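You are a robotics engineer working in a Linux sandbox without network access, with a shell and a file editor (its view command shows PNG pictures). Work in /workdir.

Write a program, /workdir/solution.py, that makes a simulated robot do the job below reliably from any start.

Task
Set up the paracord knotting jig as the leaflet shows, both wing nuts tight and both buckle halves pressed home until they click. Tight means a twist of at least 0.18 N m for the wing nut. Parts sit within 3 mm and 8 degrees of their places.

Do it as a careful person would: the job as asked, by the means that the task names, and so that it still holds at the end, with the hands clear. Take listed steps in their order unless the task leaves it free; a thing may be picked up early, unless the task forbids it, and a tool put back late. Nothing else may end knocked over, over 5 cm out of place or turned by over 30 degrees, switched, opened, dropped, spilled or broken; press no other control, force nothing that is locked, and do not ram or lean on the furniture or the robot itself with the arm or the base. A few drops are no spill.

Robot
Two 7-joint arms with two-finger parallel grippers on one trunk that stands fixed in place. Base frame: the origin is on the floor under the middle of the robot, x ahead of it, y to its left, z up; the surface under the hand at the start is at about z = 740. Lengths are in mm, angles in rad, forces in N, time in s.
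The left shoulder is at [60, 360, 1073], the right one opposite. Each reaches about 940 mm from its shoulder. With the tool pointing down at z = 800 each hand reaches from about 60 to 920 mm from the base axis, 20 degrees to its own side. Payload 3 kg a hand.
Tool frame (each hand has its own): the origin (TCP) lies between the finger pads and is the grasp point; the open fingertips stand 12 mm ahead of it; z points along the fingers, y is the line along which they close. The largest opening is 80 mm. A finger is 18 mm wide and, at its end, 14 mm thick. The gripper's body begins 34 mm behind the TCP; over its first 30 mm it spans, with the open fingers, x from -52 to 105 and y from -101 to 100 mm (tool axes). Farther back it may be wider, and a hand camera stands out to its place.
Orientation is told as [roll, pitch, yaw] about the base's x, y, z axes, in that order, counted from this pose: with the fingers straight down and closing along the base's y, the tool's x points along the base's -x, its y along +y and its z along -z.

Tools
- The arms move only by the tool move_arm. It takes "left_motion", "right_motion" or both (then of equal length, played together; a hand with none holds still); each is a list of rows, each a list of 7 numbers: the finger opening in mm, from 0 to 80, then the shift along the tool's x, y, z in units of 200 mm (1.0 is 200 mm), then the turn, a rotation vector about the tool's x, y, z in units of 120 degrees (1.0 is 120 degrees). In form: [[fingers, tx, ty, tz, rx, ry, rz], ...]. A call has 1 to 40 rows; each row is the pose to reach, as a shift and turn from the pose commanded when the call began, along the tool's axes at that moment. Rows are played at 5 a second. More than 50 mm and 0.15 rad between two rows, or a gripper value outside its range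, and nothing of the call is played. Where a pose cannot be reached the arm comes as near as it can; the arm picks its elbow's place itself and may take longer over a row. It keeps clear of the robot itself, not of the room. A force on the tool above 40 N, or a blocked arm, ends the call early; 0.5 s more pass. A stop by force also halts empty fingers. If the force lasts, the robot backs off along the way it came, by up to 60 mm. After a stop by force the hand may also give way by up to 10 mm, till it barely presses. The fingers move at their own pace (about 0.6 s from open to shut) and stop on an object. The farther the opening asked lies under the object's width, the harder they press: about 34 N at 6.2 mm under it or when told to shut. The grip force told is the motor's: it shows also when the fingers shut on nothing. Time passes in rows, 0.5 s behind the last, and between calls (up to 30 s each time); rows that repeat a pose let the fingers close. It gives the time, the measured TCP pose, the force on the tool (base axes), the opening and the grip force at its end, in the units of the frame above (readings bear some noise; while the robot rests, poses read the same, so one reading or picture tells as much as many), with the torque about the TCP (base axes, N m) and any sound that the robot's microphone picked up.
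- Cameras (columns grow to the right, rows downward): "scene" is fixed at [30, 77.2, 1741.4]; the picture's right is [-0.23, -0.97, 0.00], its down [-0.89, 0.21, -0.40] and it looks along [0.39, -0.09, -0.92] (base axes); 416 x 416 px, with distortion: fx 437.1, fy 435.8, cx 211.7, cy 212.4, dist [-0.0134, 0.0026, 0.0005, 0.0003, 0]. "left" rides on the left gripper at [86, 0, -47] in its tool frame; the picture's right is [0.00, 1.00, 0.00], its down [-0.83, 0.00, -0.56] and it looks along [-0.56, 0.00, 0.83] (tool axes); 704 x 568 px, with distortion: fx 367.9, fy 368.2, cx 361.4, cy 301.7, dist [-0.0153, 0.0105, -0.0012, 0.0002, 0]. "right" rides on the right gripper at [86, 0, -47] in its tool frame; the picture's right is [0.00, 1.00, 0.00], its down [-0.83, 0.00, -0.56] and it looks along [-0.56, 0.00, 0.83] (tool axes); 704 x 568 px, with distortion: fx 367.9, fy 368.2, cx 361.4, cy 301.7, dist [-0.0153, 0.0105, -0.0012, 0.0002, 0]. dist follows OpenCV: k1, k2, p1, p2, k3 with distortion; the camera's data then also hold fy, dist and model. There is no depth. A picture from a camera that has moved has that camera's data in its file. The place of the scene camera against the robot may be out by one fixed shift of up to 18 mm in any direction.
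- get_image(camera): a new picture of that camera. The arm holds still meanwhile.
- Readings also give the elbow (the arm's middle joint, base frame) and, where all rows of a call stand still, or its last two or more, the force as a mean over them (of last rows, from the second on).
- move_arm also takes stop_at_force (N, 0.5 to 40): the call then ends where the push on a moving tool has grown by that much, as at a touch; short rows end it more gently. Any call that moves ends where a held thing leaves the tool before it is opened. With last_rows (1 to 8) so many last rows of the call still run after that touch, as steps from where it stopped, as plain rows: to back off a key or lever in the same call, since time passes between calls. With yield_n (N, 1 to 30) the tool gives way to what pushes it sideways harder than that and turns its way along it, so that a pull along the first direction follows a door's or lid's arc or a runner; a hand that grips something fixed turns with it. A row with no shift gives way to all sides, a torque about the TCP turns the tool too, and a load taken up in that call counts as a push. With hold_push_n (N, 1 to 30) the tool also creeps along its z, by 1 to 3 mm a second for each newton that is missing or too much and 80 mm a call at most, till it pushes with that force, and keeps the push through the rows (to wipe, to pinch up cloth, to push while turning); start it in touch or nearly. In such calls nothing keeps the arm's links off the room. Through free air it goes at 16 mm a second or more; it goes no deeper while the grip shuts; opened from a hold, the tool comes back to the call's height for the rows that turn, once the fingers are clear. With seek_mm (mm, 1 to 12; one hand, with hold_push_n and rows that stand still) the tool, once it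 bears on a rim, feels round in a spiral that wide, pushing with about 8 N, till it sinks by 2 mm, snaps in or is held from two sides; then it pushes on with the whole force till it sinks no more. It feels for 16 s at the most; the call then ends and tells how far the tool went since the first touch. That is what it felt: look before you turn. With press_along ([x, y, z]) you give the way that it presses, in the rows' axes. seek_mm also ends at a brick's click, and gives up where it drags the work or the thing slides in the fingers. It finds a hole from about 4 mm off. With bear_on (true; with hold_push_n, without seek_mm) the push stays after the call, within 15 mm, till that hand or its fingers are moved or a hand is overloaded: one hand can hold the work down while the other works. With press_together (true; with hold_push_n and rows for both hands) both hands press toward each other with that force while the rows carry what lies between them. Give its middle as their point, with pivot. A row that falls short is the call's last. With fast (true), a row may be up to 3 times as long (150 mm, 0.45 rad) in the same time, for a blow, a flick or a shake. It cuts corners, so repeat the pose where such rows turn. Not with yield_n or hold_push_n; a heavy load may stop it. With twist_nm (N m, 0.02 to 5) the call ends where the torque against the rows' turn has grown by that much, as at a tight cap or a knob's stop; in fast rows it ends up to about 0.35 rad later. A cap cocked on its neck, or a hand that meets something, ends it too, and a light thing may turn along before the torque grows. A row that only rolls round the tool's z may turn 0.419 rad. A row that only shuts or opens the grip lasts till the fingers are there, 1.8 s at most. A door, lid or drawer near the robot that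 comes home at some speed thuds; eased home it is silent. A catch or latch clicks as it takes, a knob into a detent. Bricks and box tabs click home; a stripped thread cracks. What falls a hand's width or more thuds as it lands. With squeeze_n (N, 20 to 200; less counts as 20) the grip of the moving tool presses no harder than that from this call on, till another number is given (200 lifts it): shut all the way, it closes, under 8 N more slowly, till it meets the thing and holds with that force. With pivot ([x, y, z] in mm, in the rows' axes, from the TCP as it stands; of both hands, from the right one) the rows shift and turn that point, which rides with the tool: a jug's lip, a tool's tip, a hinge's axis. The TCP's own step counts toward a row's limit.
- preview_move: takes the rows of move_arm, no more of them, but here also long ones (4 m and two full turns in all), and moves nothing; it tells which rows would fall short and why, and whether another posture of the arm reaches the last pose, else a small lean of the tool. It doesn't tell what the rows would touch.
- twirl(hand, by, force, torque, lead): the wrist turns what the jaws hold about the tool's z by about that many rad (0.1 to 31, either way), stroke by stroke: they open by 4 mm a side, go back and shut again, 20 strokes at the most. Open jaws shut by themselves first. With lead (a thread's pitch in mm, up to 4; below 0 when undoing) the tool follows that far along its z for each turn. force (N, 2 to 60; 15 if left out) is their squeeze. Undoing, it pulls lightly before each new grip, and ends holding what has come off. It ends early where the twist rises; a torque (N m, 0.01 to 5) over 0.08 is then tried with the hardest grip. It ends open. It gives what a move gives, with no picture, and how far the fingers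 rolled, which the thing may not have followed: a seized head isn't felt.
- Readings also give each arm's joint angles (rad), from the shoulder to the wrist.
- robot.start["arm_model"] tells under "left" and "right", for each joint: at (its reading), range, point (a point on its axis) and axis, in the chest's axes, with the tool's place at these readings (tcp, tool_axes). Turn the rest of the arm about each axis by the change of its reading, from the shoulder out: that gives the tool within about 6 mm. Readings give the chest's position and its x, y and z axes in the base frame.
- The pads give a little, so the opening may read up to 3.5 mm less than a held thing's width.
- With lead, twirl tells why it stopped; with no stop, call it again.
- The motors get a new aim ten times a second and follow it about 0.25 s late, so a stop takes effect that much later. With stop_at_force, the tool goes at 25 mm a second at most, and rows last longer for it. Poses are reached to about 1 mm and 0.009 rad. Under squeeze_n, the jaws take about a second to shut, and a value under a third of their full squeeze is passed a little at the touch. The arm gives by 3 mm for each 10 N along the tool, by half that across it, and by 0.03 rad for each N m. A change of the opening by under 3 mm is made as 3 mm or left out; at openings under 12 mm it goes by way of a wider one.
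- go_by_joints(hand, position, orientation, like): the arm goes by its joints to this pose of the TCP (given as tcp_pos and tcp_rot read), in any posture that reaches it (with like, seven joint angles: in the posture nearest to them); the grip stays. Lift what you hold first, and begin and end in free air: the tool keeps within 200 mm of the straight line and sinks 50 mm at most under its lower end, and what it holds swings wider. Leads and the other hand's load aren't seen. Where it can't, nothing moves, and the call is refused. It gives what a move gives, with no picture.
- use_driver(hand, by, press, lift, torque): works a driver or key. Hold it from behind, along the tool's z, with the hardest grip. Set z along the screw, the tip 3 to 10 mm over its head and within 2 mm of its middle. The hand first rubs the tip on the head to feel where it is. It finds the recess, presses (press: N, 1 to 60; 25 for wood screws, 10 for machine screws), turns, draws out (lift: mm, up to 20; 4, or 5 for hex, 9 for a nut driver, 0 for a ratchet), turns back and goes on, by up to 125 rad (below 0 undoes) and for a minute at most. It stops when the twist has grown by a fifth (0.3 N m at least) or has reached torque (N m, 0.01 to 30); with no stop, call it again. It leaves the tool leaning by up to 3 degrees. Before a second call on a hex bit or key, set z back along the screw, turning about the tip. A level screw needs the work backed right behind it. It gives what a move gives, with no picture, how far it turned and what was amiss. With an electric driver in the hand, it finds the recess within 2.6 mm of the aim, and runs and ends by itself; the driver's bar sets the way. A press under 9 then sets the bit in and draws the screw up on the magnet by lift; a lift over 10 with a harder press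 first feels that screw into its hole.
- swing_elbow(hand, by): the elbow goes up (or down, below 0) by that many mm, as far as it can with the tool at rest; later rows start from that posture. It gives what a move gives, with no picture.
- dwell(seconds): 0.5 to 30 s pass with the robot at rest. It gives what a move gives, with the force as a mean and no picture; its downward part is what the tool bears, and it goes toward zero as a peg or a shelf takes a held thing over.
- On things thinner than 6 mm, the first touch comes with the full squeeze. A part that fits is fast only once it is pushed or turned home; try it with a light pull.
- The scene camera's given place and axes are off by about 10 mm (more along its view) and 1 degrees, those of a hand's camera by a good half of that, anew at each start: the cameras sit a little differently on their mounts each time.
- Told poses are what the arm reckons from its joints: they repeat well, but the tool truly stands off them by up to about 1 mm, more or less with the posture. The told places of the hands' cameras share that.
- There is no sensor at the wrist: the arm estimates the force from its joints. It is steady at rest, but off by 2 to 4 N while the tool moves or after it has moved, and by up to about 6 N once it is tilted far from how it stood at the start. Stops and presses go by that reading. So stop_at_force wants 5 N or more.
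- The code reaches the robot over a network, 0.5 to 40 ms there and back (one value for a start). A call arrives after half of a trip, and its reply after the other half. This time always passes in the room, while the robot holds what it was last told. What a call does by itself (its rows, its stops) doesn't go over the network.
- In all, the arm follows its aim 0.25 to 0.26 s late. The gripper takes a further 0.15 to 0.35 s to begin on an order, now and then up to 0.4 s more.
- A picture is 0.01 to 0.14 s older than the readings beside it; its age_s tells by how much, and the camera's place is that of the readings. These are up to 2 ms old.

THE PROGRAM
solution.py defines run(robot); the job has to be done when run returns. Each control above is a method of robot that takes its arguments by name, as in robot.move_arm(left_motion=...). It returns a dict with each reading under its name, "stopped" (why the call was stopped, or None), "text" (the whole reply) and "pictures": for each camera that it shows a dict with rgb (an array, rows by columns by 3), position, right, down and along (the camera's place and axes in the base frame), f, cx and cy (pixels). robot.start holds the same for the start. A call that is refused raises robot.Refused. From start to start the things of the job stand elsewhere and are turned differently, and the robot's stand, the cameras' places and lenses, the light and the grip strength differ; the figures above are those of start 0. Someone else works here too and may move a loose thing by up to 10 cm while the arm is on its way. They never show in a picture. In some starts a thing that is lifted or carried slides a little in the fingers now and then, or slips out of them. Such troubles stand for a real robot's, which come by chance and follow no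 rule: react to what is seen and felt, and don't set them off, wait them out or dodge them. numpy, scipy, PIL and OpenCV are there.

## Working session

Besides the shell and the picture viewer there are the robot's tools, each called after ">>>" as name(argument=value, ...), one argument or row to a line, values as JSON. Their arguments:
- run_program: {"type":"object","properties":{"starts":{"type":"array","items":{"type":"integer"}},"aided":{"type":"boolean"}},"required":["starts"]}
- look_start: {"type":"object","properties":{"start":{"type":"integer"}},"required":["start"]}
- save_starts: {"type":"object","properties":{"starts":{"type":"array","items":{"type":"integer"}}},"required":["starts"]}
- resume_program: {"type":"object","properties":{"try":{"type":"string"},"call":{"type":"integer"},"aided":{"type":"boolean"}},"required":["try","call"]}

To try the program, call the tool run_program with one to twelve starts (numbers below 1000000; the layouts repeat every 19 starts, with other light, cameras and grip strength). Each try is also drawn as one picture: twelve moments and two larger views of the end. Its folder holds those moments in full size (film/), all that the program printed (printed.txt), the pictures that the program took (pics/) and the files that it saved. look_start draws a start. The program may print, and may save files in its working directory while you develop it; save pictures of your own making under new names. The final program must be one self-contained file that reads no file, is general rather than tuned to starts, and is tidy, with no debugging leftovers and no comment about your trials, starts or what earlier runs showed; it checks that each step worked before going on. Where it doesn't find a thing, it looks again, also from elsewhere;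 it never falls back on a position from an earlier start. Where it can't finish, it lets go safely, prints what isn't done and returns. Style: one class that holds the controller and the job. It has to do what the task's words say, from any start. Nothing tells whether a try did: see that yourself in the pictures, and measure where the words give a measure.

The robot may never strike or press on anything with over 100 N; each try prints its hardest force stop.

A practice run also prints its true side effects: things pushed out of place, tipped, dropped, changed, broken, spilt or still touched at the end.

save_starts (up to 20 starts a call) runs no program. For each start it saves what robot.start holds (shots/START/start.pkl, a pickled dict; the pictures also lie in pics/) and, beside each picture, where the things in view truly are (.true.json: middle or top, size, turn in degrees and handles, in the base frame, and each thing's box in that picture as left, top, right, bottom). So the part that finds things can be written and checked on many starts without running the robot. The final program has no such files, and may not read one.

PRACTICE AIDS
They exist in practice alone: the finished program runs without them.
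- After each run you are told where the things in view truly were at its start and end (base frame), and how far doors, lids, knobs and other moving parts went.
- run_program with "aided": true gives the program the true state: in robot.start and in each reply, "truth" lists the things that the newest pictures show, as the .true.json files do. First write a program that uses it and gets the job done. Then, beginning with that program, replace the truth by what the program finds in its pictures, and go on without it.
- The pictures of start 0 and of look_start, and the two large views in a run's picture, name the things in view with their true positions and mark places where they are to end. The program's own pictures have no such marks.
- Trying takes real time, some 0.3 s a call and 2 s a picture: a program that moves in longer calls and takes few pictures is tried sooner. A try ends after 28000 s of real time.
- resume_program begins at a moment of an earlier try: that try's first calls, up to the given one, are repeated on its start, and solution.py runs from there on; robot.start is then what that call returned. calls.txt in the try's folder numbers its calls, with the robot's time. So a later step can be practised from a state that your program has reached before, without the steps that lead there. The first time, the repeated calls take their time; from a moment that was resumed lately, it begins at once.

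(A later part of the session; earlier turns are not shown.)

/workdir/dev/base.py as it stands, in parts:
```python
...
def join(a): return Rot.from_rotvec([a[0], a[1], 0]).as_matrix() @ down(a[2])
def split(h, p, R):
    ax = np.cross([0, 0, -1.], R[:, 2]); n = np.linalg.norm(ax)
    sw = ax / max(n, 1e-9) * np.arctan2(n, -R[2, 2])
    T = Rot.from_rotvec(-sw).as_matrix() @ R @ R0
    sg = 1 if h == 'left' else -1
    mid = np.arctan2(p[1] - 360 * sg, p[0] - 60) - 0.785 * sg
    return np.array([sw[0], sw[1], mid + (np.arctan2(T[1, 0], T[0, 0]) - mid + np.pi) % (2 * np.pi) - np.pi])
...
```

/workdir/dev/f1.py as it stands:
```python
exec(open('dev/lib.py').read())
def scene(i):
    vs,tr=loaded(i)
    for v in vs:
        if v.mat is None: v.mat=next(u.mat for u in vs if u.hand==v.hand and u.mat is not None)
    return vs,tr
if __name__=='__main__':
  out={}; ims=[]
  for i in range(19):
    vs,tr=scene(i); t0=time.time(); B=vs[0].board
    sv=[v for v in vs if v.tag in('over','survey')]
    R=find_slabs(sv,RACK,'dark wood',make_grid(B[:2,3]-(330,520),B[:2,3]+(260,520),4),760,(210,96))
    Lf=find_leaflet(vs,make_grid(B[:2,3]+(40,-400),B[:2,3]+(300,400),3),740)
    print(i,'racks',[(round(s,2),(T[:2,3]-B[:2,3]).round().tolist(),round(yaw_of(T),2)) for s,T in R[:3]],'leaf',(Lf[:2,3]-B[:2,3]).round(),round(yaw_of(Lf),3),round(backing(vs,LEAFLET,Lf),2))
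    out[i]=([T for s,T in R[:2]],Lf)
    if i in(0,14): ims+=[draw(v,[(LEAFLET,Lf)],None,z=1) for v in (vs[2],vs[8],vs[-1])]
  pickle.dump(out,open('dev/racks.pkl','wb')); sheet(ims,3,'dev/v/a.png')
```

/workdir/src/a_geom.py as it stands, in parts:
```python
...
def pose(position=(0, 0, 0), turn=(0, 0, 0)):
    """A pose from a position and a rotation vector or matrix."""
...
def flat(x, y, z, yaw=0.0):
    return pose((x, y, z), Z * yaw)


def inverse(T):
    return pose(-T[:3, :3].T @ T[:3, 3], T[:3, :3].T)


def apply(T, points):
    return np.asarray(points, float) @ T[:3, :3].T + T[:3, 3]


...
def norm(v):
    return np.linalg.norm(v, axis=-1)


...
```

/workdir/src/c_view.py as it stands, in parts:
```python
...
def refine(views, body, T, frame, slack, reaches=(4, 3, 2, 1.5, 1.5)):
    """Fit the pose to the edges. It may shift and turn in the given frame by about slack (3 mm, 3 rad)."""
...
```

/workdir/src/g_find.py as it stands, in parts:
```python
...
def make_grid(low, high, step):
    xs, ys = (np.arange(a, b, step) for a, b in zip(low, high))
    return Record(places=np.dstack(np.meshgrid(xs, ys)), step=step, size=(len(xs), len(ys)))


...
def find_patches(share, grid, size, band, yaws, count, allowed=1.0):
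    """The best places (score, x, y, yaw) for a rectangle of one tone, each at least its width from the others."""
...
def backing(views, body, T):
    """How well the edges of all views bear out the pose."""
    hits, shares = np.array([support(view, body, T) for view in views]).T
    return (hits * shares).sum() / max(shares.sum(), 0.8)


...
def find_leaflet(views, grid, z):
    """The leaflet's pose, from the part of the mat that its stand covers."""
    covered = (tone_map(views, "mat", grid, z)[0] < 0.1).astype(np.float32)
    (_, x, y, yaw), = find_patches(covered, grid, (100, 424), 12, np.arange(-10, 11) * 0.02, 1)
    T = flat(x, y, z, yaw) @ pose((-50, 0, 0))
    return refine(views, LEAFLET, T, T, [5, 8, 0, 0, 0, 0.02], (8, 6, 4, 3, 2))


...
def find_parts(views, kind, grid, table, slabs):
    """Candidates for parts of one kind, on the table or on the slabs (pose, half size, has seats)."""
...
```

```bash
cd /workdir && python - <<'E'
s=open('/workdir/src/g_find.py').read()
s=s.replace('''    (_, x, y, yaw), = find_patches(covered, grid, (100, 424), 12, np.arange(-10, 11) * 0.02, 1)
    T = flat(x, y, z, yaw) @ pose((-50, 0, 0))
    return refine(views, LEAFLET, T, T, [5, 8, 0, 0, 0, 0.02], (8, 6, 4, 3, 2))
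''','''    guesses = [flat(x, y, z, yaw) @ pose((-50, 0, 0))
               for _, x, y, yaw in find_patches(covered, grid, (100, 424), 12, np.arange(-10, 11) * 0.02, 3)]
    fits = [refine(views, LEAFLET, T, T, [5, 8, 0, 0, 0, 0.02], (8, 6, 4, 3, 2)) for T in guesses]
    return max(fits, key=lambda T: backing(views, LEAFLET, T))
''')
open('/workdir/src/g_find.py','w').write(s)
E
python dev/f1.py | sed 's/np.float64//g' | grep -E "^(6|2) " | sed 's/.*leaf//'
cat > dev/f2.py <<'E'
exec(open('dev/f1.py').read().split("if __name__")[0])
NAMES={'red end block':'red block','blue end block':'blue block','nylon collar':'collar','rod block':'rod block','knotting rod':'rod','cord peg':'peg','core ball':'ball','rod spacer':'spacer','lacing fid':'fid','pronged buckle':'orange buckle'}
RL=pickle.load(open('dev/racks.pkl','rb'))
def survey(i):
    vs,tr=scene(i); B=vs[0].board; racks,Lf=RL[i]
    sv=[v for v in vs if v.tag in('over','survey')]
    for v in sv: v.blockers.append((LEAFLET,Lf))
    slabs=[(B,(200,55),False)]+[(T,(105,48),True) for T in racks]
    g=make_grid(B[:2,3]-(300,490),B[:2,3]+(230,470),2)
    return sv,tr,{n:find_parts(sv,k,g,740,slabs) for n,k in KINDS.items()}
def mid(c): return apply(c.pose@inverse(c.way.pose),(0,0,c.way.size[2]/2))
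if __name__=='__main__':
  for i in map(int,sys.argv[1:]):
    t0=time.time(); sv,tr,F=survey(i); line=[]
    for n,cs in F.items():
        T=[np.array(t['centre']) for t in tr if NAMES.get(t['name'])==n]; cs.sort(key=lambda c:-c.score); out=[]
        for c in cs[:KINDS[n].count+2]:
            d=min([norm(t-mid(c)) for t in T],default=None)
            out.append(f"{int(c.score*100)}{'' if c.way.upright else 'L'}{'?' if d is None else '' if d<3 else 'x' if d>12 else '~'}")
        line.append(n[:5]+' '+','.join(out))
    print(i,'|'.join(line),round(time.time()-t0),flush=True)
    pickle.dump({n:[(c.score,c.pose,c.way.upright,c.patch) for c in cs] for n,cs in F.items()},open(f'dev/v/F{i}.pkl','wb'))
E
export OMP_NUM_THREADS=1 OPENBLAS_NUM_THREADS=1; python dev/f2.py 0 1 2 3 & python dev/f2.py 9 11 12 14; wait
```

```text
 [ 80. -15.] 0.029 0.48
 [78.  1.] 0.021 0.47
0 red b 70,15x,13x|blue  39~,12x|colla 69,65,10x,7x|wing  33?,13L?,13?,10L?|orang 66L?,42?,35?|purpl 65L?,30?,30?|rod b 25x,18x,17x|ball 57,27x,22x|rod 44Lx,39Lx,38Lx,35Lx,35Lx,33Lx|space 69,21x,9x|peg 65,62,57,49,33x,33Lx|fid 55?,54?,30L? 23
9 red b 42~,10x,9x|blue  51|colla 76,67,11x,8x|wing  32?,32?,25L?,17?|orang 66L,39x,34x|purpl 64L?,37L?,28?|rod b 22x,12x,12x|ball 63,29x,25x|rod 52,45Lx,44Lx,43Lx,40Lx,40Lx|space 75,25x,13x|peg 71,68,60,54L,41x,39x|fid 59,13Lx,11x 24
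11 red b 41~,21x,8x|blue  57|colla 76,66,17x,12x|wing  65L?,35?,22L?,13?|orang 64L?,37?,36?|purpl 62L?,36L?,27?|rod b 75,13x,11x|ball 61,26x,24x|rod 43,41Lx,40Lx,37Lx,35Lx,34Lx|space 67,22x,17x|peg 57,57,56,55,42Lx,38|fid 55?,20?,11L? 23
1 red b 34~,12x,9x|blue  52|colla 82,58,10x,9x|wing  24L?,21?,20?,18?|orang 57L?,24L?,21?|purpl 56L?,28?,24?|rod b 60,13x,13x|ball 51,24x,21x|rod 40Lx,39Lx,38Lx,37Lx,30Lx,12x|space 56,15x,15x|peg 63,61,56,56,26x,25Lx|fid 54?,10L?,8? 26
12 red b 45~,21x,12x|blue  48|colla 73,65,6x,1x|wing  38?,25L?,25L?,20?|orang 64L?,31?,30?|purpl 65L?,39?,39?|rod b 78,16x,13x|ball 57,24x,19x|rod 52Lx,44Lx,43Lx,36Lx,36Lx,29Lx|space 75,24x,22x|peg 69,67,62,58,29Lx,28x|fid 64?,36L?,35? 22
2 red b 45~,15x,6x|blue  50,16x,15x|colla 74,71,16x,0x|wing  28?,28L?,28L?,22?|orang 70L?,35?,30L?|purpl 69L?,44?,36L?|rod b 79,21x,12x|ball 76,32x,23x|rod 52Lx,46Lx,42Lx,40Lx,39Lx,33Lx|space 72,24x,11x|peg 60,59,57,54,43Lx,36Lx|fid 66?,28L?,27L? 24
14 red b 74,15x,11x|blue  47,12x,9x|colla 72,65,18x,16x|wing  31?,28?,23L?,19?|orang 60L?,28?,24?|purpl 66L?,33L?,20?|rod b 27~,17x,12x|ball 54,24x,22x|rod 45Lx,43Lx,38Lx,35x,35Lx,31Lx|space 71,19x,8x|peg 64,64,62,61,55,39Lx|fid 63?,24L?,20L? 22
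3 red b 67,15x,12x|blue  59|colla 76,75,9x,9x|wing  26L?,23?,20L?,12?|orang 65L?,42?,40?|purpl 67L?,36L?,33?|rod b 27x,16x,11x|ball 53,21x,17x|rod 49Lx,48Lx,39Lx,37Lx,37Lx,20Lx|space 73,23x,10x|peg 67,65,60,53,30x,29Lx|fid 47?,28L?,16? 22
```

```bash
cd /workdir && ls && ls src dev runs && wc -l src/* && cat src/a_geom.py src/b_shape.py src/c_view.py
```

```text
dev
pics
runs
shots
solution.py
src
start0
dev:
FP.pkl
P0.pkl
ba.py
base.py
c1.py
c2.py
c3.py
c4.py
c5.py
c6.py
cal0.pkl
cal19.pkl
e1.py
e2.py
e3.py
e4.py
e5.py
f1.py
f2.py
lib.py
m1.py
m2.py
m3.py
m4.py
racks.pkl
util.py
v

runs:
002_start4
003_start0
004_start0
005_start0
006_start0
007_start0
007_start1
008_start10
008_start2
008_start3
008_start4
008_start5
008_start6
008_start7
008_start8
008_start9
009_start11
009_start12
009_start13
009_start14
009_start15
009_start16
009_start17
009_start18
010_start1

src:
a_geom.py
b_shape.py
c_view.py
d_parts.py
e_hand.py
f_colour.py
g_find.py
   64 src/a_geom.py
   59 src/b_shape.py
  160 src/c_view.py
   91 src/d_parts.py
   61 src/e_hand.py
   34 src/f_colour.py
  137 src/g_find.py
  606 total
from types import SimpleNamespace as Record

import cv2
import numpy as np
from scipy.optimize import least_squares
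from scipy.spatial import ConvexHull
from scipy.spatial.transform import Rotation

# ---------------------------------------------------------------- poses (4 x 4, mm)

X, Y, Z = np.eye(3)
TOOL_DOWN = np.diag([-1.0, 1.0, -1.0])


def pose(position=(0, 0, 0), turn=(0, 0, 0)):
    """A pose from a position and a rotation vector or matrix."""
    turn = np.asarray(turn, float)
    result = np.eye(4)
    result[:3, :3] = turn if turn.ndim == 2 else Rotation.from_rotvec(turn).as_matrix()
    result[:3, 3] = position
    return result


def flat(x, y, z, yaw=0.0):
    return pose((x, y, z), Z * yaw)


def inverse(T):
    return pose(-T[:3, :3].T @ T[:3, 3], T[:3, :3].T)


def apply(T, points):
    return np.asarray(points, float) @ T[:3, :3].T + T[:3, 3]


def moved(T, shift):
    return pose(T[:3, 3] + shift, T[:3, :3])


def turn_of(T):
    return Rotation.from_matrix(T[:3, :3]).as_rotvec()


def yaw_of(T):
    return np.arctan2(T[1, 0], T[0, 0])


def wrap(angle, period=2 * np.pi):
    return (angle + period / 2) % period - period / 2


def norm(v):
    return np.linalg.norm(v, axis=-1)


def unit(v):
    return v / np.maximum(norm(v), 1e-9)[..., None]


def tool_pose(position, yaw=0.0, lean=0.0):
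    """The tool pointing down; a lean above 0 lowers its camera side."""
    return flat(*position, yaw) @ pose(turn=TOOL_DOWN) @ pose(turn=-Y * lean)


# ---------------------------------------------------------------- shapes: convex pieces and surface marks

def box(xs, ys, zs):
    return np.array([(x, y, z) for x in xs for y in ys for z in zs], float)


def circle(x, y, z, radius, count=24):
    a = np.arange(count) * 2 * np.pi / count
    return np.column_stack([x + radius * np.cos(a), y + radius * np.sin(a), np.full(count, z)])


def rectangle(x, y, z, length, width):
    return np.array([(x + i * length / 2, y + j * width / 2, z) for i, j in ((1, 1), (-1, 1), (-1, -1), (1, -1))])


def lathe(profile, x=0.0, y=0.0):
    """A convex body of revolution from (height, radius) pairs."""
    return np.vstack([circle(x, y, z, radius) for z, radius in profile])


def shape(pieces, marks=(), step=1.5, hiders=()):
    """Points along all edges, with the normals of the two faces that meet there.

    Marks are closed outlines on level faces. Hiders only block the view."""
    edges, planes = [], []
    for index, piece in enumerate([*pieces, *hiders]):
        hull = ConvexHull(piece)
        planes.append(np.unique(hull.equations.round(4), axis=0))
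        normals = hull.equations[:, :3]
        for face, others in enumerate(hull.neighbors if index < len(pieces) else []):
            for corner, other in enumerate(others):
                if other > face and normals[face] @ normals[other] < 0.9999:
                    edges.append((*piece[np.delete(hull.simplices[face], corner)], normals[face], normals[other], 0))
    for mark in marks:
        edges += [(a, b, Z, Z, 1) for a, b in zip(mark, np.roll(mark, 1, axis=0))]
    rows = []
    for a, b, first, second, is_mark in edges:
        length = norm(b - a)
        count = max(1, round(length / step))
        for t in (np.arange(count) + 0.5) / count:
            rows.append([*(a + t * (b - a)), *(b - a) / length, *first, *second, is_mark, length / count / step])
    rows = np.array(rows)
    return Record(points=rows[:, :3], along=rows[:, 3:6], first=rows[:, 6:9], second=rows[:, 9:12],
                  mark=rows[:, 12] > 0, weight=rows[:, 13], crease=(rows[:, 6:9] * rows[:, 9:12]).sum(1) < 0.6,
                  planes=np.vstack(planes), starts=np.cumsum([0] + [len(p) for p in planes[:-1]]), pieces=pieces)


def hidden(body, T, points, eye):
    """Which of the points the body at pose T hides from the eye."""
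    back = inverse(T)
    near = apply(back, points) @ body.planes[:, :3].T + body.planes[:, 3] + 0.15
    far = body.planes[:, :3] @ apply(back, eye) + body.planes[:, 3] + 0.15
    with np.errstate(divide="ignore", invalid="ignore"):
        t = near / (near - far)
    enters = np.maximum.reduceat(np.where(near > 0, np.where(far > 0, 2.0, t), 0.0), body.starts, axis=1)
    leaves = np.minimum.reduceat(np.where((near <= 0) & (far > 0), t, 1.0), body.starts, axis=1)
    return (enters < leaves).any(1)


# ---------------------------------------------------------------- pictures and edge fitting

def told_pose(picture):
    u, _, v = np.linalg.svd(np.column_stack([picture[key] for key in ("right", "down", "along")]))
    return pose(picture["position"], u @ v)


def make_view(picture, told, mount=np.eye(4)):
    """A picture freed of distortion, with its camera's pose; mount corrects the told pose."""
    rgb = np.asarray(picture["rgb"], np.float32)
    lens = np.array([[picture["f"], 0, picture["cx"]], [0, picture.get("fy", picture["f"]), picture["cy"]], [0, 0, 1]])
    maps = cv2.initUndistortRectifyMap(lens, np.array(picture.get("dist", [0.0] * 5)), None, lens, rgb.shape[1::-1], 5)
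    image = cv2.remap(rgb, *maps, cv2.INTER_CUBIC, borderMode=cv2.BORDER_REPLICATE).clip(0, 255)
    return Record(image=image, told=told, camera=told @ mount, lens=lens, focal=lens.diagonal()[:2],
                  blockers=[], fields={})


def project(view, points):
    local = apply(inverse(view.camera), points)
    return local[..., :2] / np.maximum(local[..., 2:], 1.0) * view.focal + view.lens[:2, 2]


def sample(image, pixels):
    grid = np.asarray(pixels, np.float32).reshape(len(pixels), -1, 2)
    values = cv2.remap(image, grid, None, cv2.INTER_LINEAR, borderMode=cv2.BORDER_REPLICATE)
    return values.reshape(*np.shape(pixels)[:-1], -1)


def in_sight(view, points, border=4):
    pixels = project(view, points)
    seen = (pixels > border).all(1) & (pixels < np.array(view.image.shape[1::-1]) - 1 - border).all(1)
    for body, T in view.blockers:
        if seen.any():
            seen[seen] = ~hidden(body, T, points[seen], view.camera[:3, 3])
    return seen


def outline(view, body, T):
    """The body's edge points that show in the view, or None; share is the part not cut off or covered."""
    eye = view.camera[:3, 3]
    sight = unit(apply(inverse(T), eye) - body.points)
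    first, second = (body.first * sight).sum(1), (body.second * sight).sum(1)
    rim = (first > 0) != (second > 0)
    facing = np.minimum(first, second) > 0.12
    index = np.flatnonzero(rim | facing & (body.crease | body.mark))
    index = index[~hidden(body, T, apply(T, body.points[index]), eye)]
    points = apply(T, body.points[index])
    tangent = project(view, points + 0.5 * body.along[index] @ T[:3, :3].T) - project(view, points)
    length = 2 * norm(tangent) * norm(points - eye) / view.focal[0]
    weight = body.weight[index] * np.minimum(length, 1) * np.where(rim | body.mark, 1.0, 0.4)[index]
    seen = in_sight(view, points)
    if seen.sum() < 8:
        return None
    tangent = unit(tangent[seen])
    return Record(points=points[seen], pixels=project(view, points[seen]), tangent=tangent, weight=weight[seen],
                  normal=tangent[:, ::-1] * [1, -1], share=weight[seen].sum() / weight.sum())


def stress_colour(values):
    """Changes of colour count more than changes of brightness, which shadows make too."""
    return 1.5 * values - values.mean(-1, keepdims=True)


def find_edges(view, line, reach):
    """For each outline point the offset (px) of the best edge along its normal, and that edge's strength."""
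    steps = np.arange(-reach - 1.5, reach + 1.6, 0.5)
    spots = (line.pixels[:, None, None] + steps[:, None, None] * line.normal[:, None, None]
             + np.array([-1.0, 0.0, 1.0])[:, None] * line.tangent[:, None, None])
    profile = sample(view.image, spots).mean(2)
    slope = profile[:, 3:] + profile[:, 2:-1] - profile[:, 1:-2] - profile[:, :-3]
    strength = norm(stress_colour(slope / (profile.mean(1, keepdims=True) + 12))) / 2
    left, middle, right = strength[:, :-2], strength[:, 1:-1], strength[:, 2:]
    at = (steps[2:-3] + steps[3:-2]) / 2
    peaks = np.where((middle >= left) & (middle > right), middle, 0.0)
    best = np.argmax(peaks / (peaks + 0.25) * np.exp(-0.5 * (at / reach) ** 2), axis=1)
    a, b, c, peak = (v[np.arange(len(best)), best] for v in (left, middle, right, peaks))
    return at[best] + np.clip(0.25 * (a - c) / np.minimum(a - 2 * b + c, -1e-6), -0.25, 0.25), peak


def pixel_rates(view, line, T):
    """How far each outline point moves along its normal (px) per mm and rad of the frame T."""
    local = apply(inverse(view.camera), line.points)
    scaled = line.normal * view.focal / local[:, 2:]
    push = np.column_stack([scaled, -(scaled * local[:, :2]).sum(1) / local[:, 2]]) @ view.camera[:3, :3].T
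    return np.hstack([push @ T[:3, :3], np.cross(line.points - T[:3, 3], push) @ T[:3, :3]])


def edge_trust(offset, strength, reach):
    return strength ** 2 / (strength ** 2 + 0.12 ** 2) / (1 + (offset / (0.3 * reach)) ** 2)


def support(view, body, T):
    """The part of the outline that lies on edges of the picture, and the part that is in sight."""
    line = outline(view, body, T)
    if line is None:
        return 0.0, 0.0
    offset, strength = find_edges(view, line, 2)
    hits = strength ** 2 / (strength ** 2 + 0.1 ** 2) * np.exp(-0.5 * (offset / 0.8) ** 2)
    return np.average(hits, weights=line.weight), line.share


def refine(views, body, T, frame, slack, reaches=(4, 3, 2, 1.5, 1.5)):
    """Fit the pose to the edges. It may shift and turn in the given frame by about slack (3 mm, 3 rad)."""
    slack, state = np.asarray(slack, float), np.zeros(6)
    held = inverse(frame) @ T
    for reach in reaches:
        now = frame @ pose(state[:3], state[3:])
        found = [(v, line) for v in views if (line := outline(v, body, now @ held))]
        if not found:
            break
        rates = np.vstack([pixel_rates(v, line, now) for v, line in found]) * slack
        offset, strength = np.hstack([find_edges(v, line, reach) for v, line in found])
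        weight = np.hstack([line.weight for _, line in found])
        step, drift = np.zeros(6), state / np.maximum(slack, 1e-9)
        for width in (2.0, 1.3, 1.0):
            trust = weight * edge_trust(offset - rates @ step, strength, reach * width)
            step = np.linalg.solve(rates.T * trust @ rates + np.eye(6), rates.T @ (trust * offset) - drift)
        state += step * slack
    return frame @ pose(state[:3], state[3:]) @ held


def firmness(view, body, T):
    """How firmly the edges in the view hold the pose: the inverse of its covariance, in its own axes."""
    line = outline(view, body, T)
    if line is None:
        return np.zeros((6, 6))
    rates = pixel_rates(view, line, T)
    return rates.T * (line.weight * edge_trust(*find_edges(view, line, 1.5), 1.5)) @ rates


def edge_field(view, blur):
    """Per pixel the three entries of the colour gradient's tensor."""
    if blur not in view.fields:
        smooth = stress_colour(np.log(cv2.GaussianBlur(view.image, (0, 0), blur) + 12))
        gx, gy = (cv2.Sobel(smooth, cv2.CV_32F, *d) * (0.25 * blur) for d in ((1, 0), (0, 1)))
        view.fields[blur] = np.dstack([(gx * gx).sum(2), (gx * gy).sum(2), (gy * gy).sum(2)])
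    return view.fields[blur]


def sweep(view, body, poses, span, axes=(X, Y), blur=1.2):
    """Slide each pose by up to span along two axes; gives (score, pose) of its best place, best first."""
    results = []
    for T in poses:
        line = outline(view, body, T)
        if line is None:
            continue
        keep = slice(None, None, 1 + len(line.points) // 160)
        points, pixels, (nx, ny) = line.points[keep], line.pixels[keep], line.normal[keep].T[:, :, None]
        step = 1.3 * blur * norm(T[:3, 3] - view.camera[:3, 3]) / view.focal[0]
        ticks = np.arange(-int(span / step), int(span / step) + 1) * step
        shifts = np.array([(a, b) for a in ticks for b in ticks])
        rates = np.stack([project(view, points + axis) - pixels for axis in axes], 1)
        xx, xy, yy = np.moveaxis(sample(edge_field(view, blur), pixels[:, None] + shifts @ rates), -1, 0)
        across = np.maximum(xx * nx * nx + 2 * xy * nx * ny + yy * ny * ny, 0)
        edge = np.maximum(np.sqrt(across) - np.sqrt(np.maximum(xx + yy - across, 0)), 0)
        scores = np.average(edge / (edge + 0.2), axis=0, weights=line.weight[keep])
        results.append((scores.max(), moved(T, shifts[scores.argmax()] @ np.array(axes))))
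    return sorted(results, key=lambda r: -r[0])
```

```bash
cd /workdir && cat src/d_parts.py src/e_hand.py src/f_colour.py
```

```text
# ---------------------------------------------------------------- the jig (origins on the parts' undersides, z up)

def both(half):
    return -half, half


STUDS = {"red": -175.0, "blue": 73.0}
STUD_Y, STUD_HEIGHT = -22.0, 44.0
PEG_HOLES, FID_HOLE, HOLE_Y = (-160.0, -105.0, -50.0, 5.0), 60.0, 38.0
POCKET_X, BOARD_HEIGHT = 150.0, 20.0
ROD_PLACES = [(i * 14.5, j * 14.5) for i in (1, -1) for j in (1, -1)]

BOARD = shape(
    [box(both(200), both(55), (-BOARD_HEIGHT, 0))]
    + [lathe([(0, 2.9), (43, 2.9)], x, STUD_Y) for x in STUDS.values()]
    + [lathe([(0, 2.9), (11, 2.9)], x, STUD_Y) for x in (STUDS["red"] + 30, STUDS["blue"] - 30)],
    [circle(x, HOLE_Y, 0, 4.2) for x in PEG_HOLES]
    + [circle(FID_HOLE, HOLE_Y, 0, 3.4), rectangle(-60, 14.1, 0, 260.2, 12.2), rectangle(POCKET_X, 0, 0, 57.2, 57.2)],
    step=2.5)

RACK = shape([box(both(105), both(48), (-BOARD_HEIGHT, 0))], step=2.5)
LEAFLET = shape([apply(pose(turn=Y * 0.56), box((0, 3), both(212), (0, 300)))], step=4)


def prongs(x, zs):
    return [box((x - 3, x + 3), (y - 2, y + 2), zs) for y in (-8.8, 0, 8.8)]


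def strap_loop(z):
    sides = [box(both(4.3), (sign * 11.7, sign * 14.9), (z, z + 6)) for sign in (1, -1)]
    return sides + [box(both(3.7), both(14.9), (z + 6, z + 10.5))]


def square_plate(half, height, hole, *more):
    return shape([box(both(half), both(half), (0, height))], [circle(*p, height, hole) for p in ROD_PLACES] + [*more])


END_BLOCK, MATE_X = box(both(44), both(20), (0, 26)), 34.0
END_HOLES = [circle(x, 0, 26, 3.6) for x in (-28, 2)]
WING = [(6.5, 2.4), (14.9, 6.7), (17.8, 19.0), (12.5, 20.2), (6.5, 9.0)]
BODIES = {
    "red block": shape([END_BLOCK, box((28.7, 39.3), both(15), (26, 46))],
                       END_HOLES + [rectangle(MATE_X, 0, 46, 6.4, 23.5)]),
    "blue block": shape([END_BLOCK, box((28.4, 39.6), both(15), (26, 29.5)), *prongs(MATE_X, (29.5, 47))], END_HOLES),
    "collar": shape([lathe([(0, 11), (9, 11)])], [circle(0, 0, 9, 3.5)], 1.0),
    "wing nut": shape([lathe([(0, 7), (11.5, 7)])]
                      + [np.array([(x, sign * r, z) for r, z in WING for x in both(1.3)]) for sign in (1, -1)], step=1.0),
    "orange buckle": shape([box(both(5.2), both(14.9), (17, 27)), *prongs(0, (0, 17)), *strap_loop(27)], step=1.0),
    "purple buckle": shape([box(both(5.2), both(14.9), (0, 22.3)), *strap_loop(22.3)], step=1.0),
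    "rod block": square_plate(28, 36, 5.45, circle(0, 0, 36, 6.05)),
    "ball": shape([lathe([(14.4 * (1 - np.cos(a)), 14.4 * np.sin(a) + 0.01) for a in np.linspace(0, np.pi, 11)])]),
    "rod": shape([lathe([(0, 5), (85, 5)]), lathe([(85, 3), (93.5, 3), (95, 2)])]),
    "spacer": square_plate(25, 10, 3.75),
    "peg": shape([lathe([(0, 4), (14, 4)]), lathe([(14, 7), (19, 7), (22, 4.5)]), lathe([(22, 4.5), (27, 4.5)]),
                  lathe([(27, 4.5), (30, 7), (38, 7), (40, 5)])], step=1.0),
    "fid": shape([lathe([(0, 3), (65, 3), (79, 1)])]),
}


def rest(body, turn, period):
    """A way to lie: the part's pose over its middle on the ground, its extent and the turn that repeats it."""
    corners = apply(pose(turn=turn), np.vstack(body.pieces))
    low, high = corners.min(0), corners.max(0)
    return Record(pose=pose([*-(low + high)[:2] / 2, -low[2]], turn), size=high - low, period=period,
                  upright=not np.any(turn))


def make_kind(name, count, tone, period, lies=False, seat=0.0):
    """Seat is how deep the part stands in a rack."""
    body = BODIES[name]
    rests = [rest(body, Z * 0, period)] + [rest(body, Y * np.pi / 2, 2 * np.pi)] * lies
    core = np.vstack([0.55 * piece[::1 + len(piece) // 9] + 0.45 * piece.mean(0) for piece in body.pieces])
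    return Record(name=name, count=count, tone=tone, body=body, rests=rests, period=period, seat=seat, core=core)


KINDS = {kind.name: kind for kind in [
    make_kind("red block", 1, "red", 2 * np.pi),
    make_kind("blue block", 1, "blue", 2 * np.pi),
    make_kind("collar", 2, "white", 0),
    make_kind("wing nut", 2, "steel", np.pi, True),
    make_kind("orange buckle", 1, "red", np.pi, True, 15),
    make_kind("purple buckle", 1, "purple", np.pi, True, 15),
    make_kind("rod block", 1, "dark wood", np.pi / 2),
    make_kind("ball", 1, "yellow", 0),
    make_kind("rod", 4, "steel", 0, True, 15),
    make_kind("spacer", 1, "black", np.pi / 2),
    make_kind("peg", 4, "yellow", 0, True, 15),
    make_kind("fid", 1, "green", 0, True, 15),
]}


# ---------------------------------------------------------------- the hand and its camera

def fingers(opening):
    """The finger ends as their own camera sees them, in the tool frame."""
    side = [(-7.7, -6.15), (9.0, -6.15), (9.0, 8.2), (7.0, 10.8), (-5.7, 10.8), (-7.7, 8.2)]
    pieces = []
    for sign in (1, -1):
        y = lambda *offsets: [sign * (opening / 2 + offset) for offset in offsets]
        pieces += [np.array([(x, at, z) for x, z in side for at in ys]) for ys in (y(-0.45, 9.1), y(9.1, 14.0))]
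        pieces.append(np.vstack([box((-7.7, 9), y(7.9, 15.3), [-6.16]), box(both(10.5), y(15.2, 23.1), [-20.3])]))
    return shape(pieces, step=1.0)


def finger_cover(opening):
    """What the fingers hide from a camera, with a little margin."""
    ys = [sign * (opening / 2 + np.array([-0.7, 15.0, 18.0, 36.0])) for sign in (1, -1)]
    return shape([np.vstack([box(both(9.8), y[:2], (-6.5, 11.5)), box(both(12), y[2:], [-36])]) for y in ys], step=50)


def twist_map(T, frame):
    """Turns a small motion, told in the frame's axes, into the same motion in T's axes."""
    D = inverse(T) @ frame
    R = D[:3, :3]
    return np.block([[R, np.cross(D[:3, 3], R.T).T], [np.zeros((3, 3)), R]])


def calibrate(views, board):
    """The camera's true seat on its mount and the board's pose, from views of the board and the open fingers."""
    pads, first = fingers(views[0].opening), views[0]
    bare = [Record(**{**vars(view), "blockers": []}) for view in views]
    right, down, _ = first.told[:3, :3].T
    sight = unit(first.tool[:3, 3] - first.told[:3, 3])
    tries = [moved(first.tool, sight * depth) for depth in np.arange(-24, 24.1, 1.2)]
    seats = [refine(bare[:1], pads, T, T, [3] * 3 + [0.01] * 3, (5, 4, 3, 2, 1.5))
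             for _, T in sweep(bare[0], pads, tries, 18, (right, down), 2.0)[:8]]
    seat = max(seats, key=lambda T: support(bare[0], pads, T)[0])
    mount = inverse(first.told) @ first.tool @ inverse(seat) @ first.told
    state, start = np.r_[mount[:3, 3], turn_of(mount), np.zeros(4)], board
    spread = np.array([9, 9, 9, 0.015, 0.015, 0.015, 9, 9, 2, 0.1])
    wobble = np.diag(np.array([0.3] * 3 + [0.001] * 3) ** 2)
    for round_, reaches in enumerate([(7, 5, 4, 3, 2), (4, 3, 2, 1.5), (2, 1.5, 1.5)]):
        normal = np.diag(spread ** -2.0)
        pull = -normal @ state
        for view, clear in zip(views, bare):
            view.camera = clear.camera = view.told @ mount
            guess = board if round_ else sweep(view, BOARD, [board], 8, blur=2.0)[0][1]
            for seen, body, T, begin in ((view, BOARD, board, guess), (clear, pads, view.tool, view.tool)):
                fit = refine([seen], body, begin, T, [3] * 3 + [0.02] * 3, reaches)
                trust = firmness(seen, body, fit) / 4
                trust = np.linalg.solve(np.eye(6) + trust @ wobble * (1.0 if body is BOARD else 0.5), trust)
                gap = np.r_[(inverse(T) @ fit)[:3, 3], turn_of(inverse(T) @ fit)]
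                rates = np.hstack([-twist_map(T, view.camera), np.eye(6)[:, [0, 1, 2, 5]] * (body is BOARD)])
                normal += rates.T @ trust @ rates
                pull += rates.T @ trust @ gap
        state = state + np.linalg.solve(normal, pull)
        mount, board = pose(state[:3], state[3:6]), start @ flat(*state[6:])
    for view in views:
        view.camera = view.told @ mount
    return mount, board


# ---------------------------------------------------------------- colours, as logarithms against the green mat

TONES = {  # ranges of brightness, red over green and blue over green
    "mat": [(-9, 9), (-0.25, 0.28), (-0.25, 0.2)],
    "red": [(-9, 9), (1.15, 9), (-9, 0.45)],
    "blue": [(-9, 9), (-9, 0.5), (0.45, 9)],
    "purple": [(-9, 9), (0.55, 9), (0.5, 9)],
    "yellow": [(-9, 9), (0.15, 1.2), (-9, -0.52)],
    "green": [(-9, 9), (-9, 0.15), (-9, -0.35)],
    "white": [(0.7, 9), (0.36, 0.76), (0.05, 0.42)],
    "steel": [(-0.3, 9), (0.36, 0.76), (0.05, 0.42)],
    "black": [(-9, 0.25), (0.33, 0.76), (0.08, 0.45)],
    "light wood": [(0.4, 9), (0.6, 1.05), (-0.5, -0.08)],
    "dark wood": [(-9, 0.62), (0.7, 1.2), (-0.45, 0.12)],
}


def mat_colour(image):
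    """The mat's mean colour, or None where too little of it shows."""
    red, green, blue = np.moveaxis(image[::3, ::3], -1, 0)
    mat = (green > 1.3 * red) & (green > 1.1 * blue) & (green < 1.9 * blue) & (green > 25)
    return np.median(image[::3, ::3][mat], axis=0) if mat.mean() > 0.04 else None


def tone_mask(view, tone):
    if "log" not in view.fields:
        log = np.log((cv2.GaussianBlur(view.image, (0, 0), 0.8) + 2) / (view.mat + 2))
        view.fields["log"] = np.dstack([log.mean(2), log[..., 0] - log[..., 1], log[..., 2] - log[..., 1]])
    if tone not in view.fields:
        low, high = np.array(TONES[tone]).T
        view.fields[tone] = ((view.fields["log"] > low) & (view.fields["log"] < high)).all(2).astype(np.float32)
    return view.fields[tone]
```

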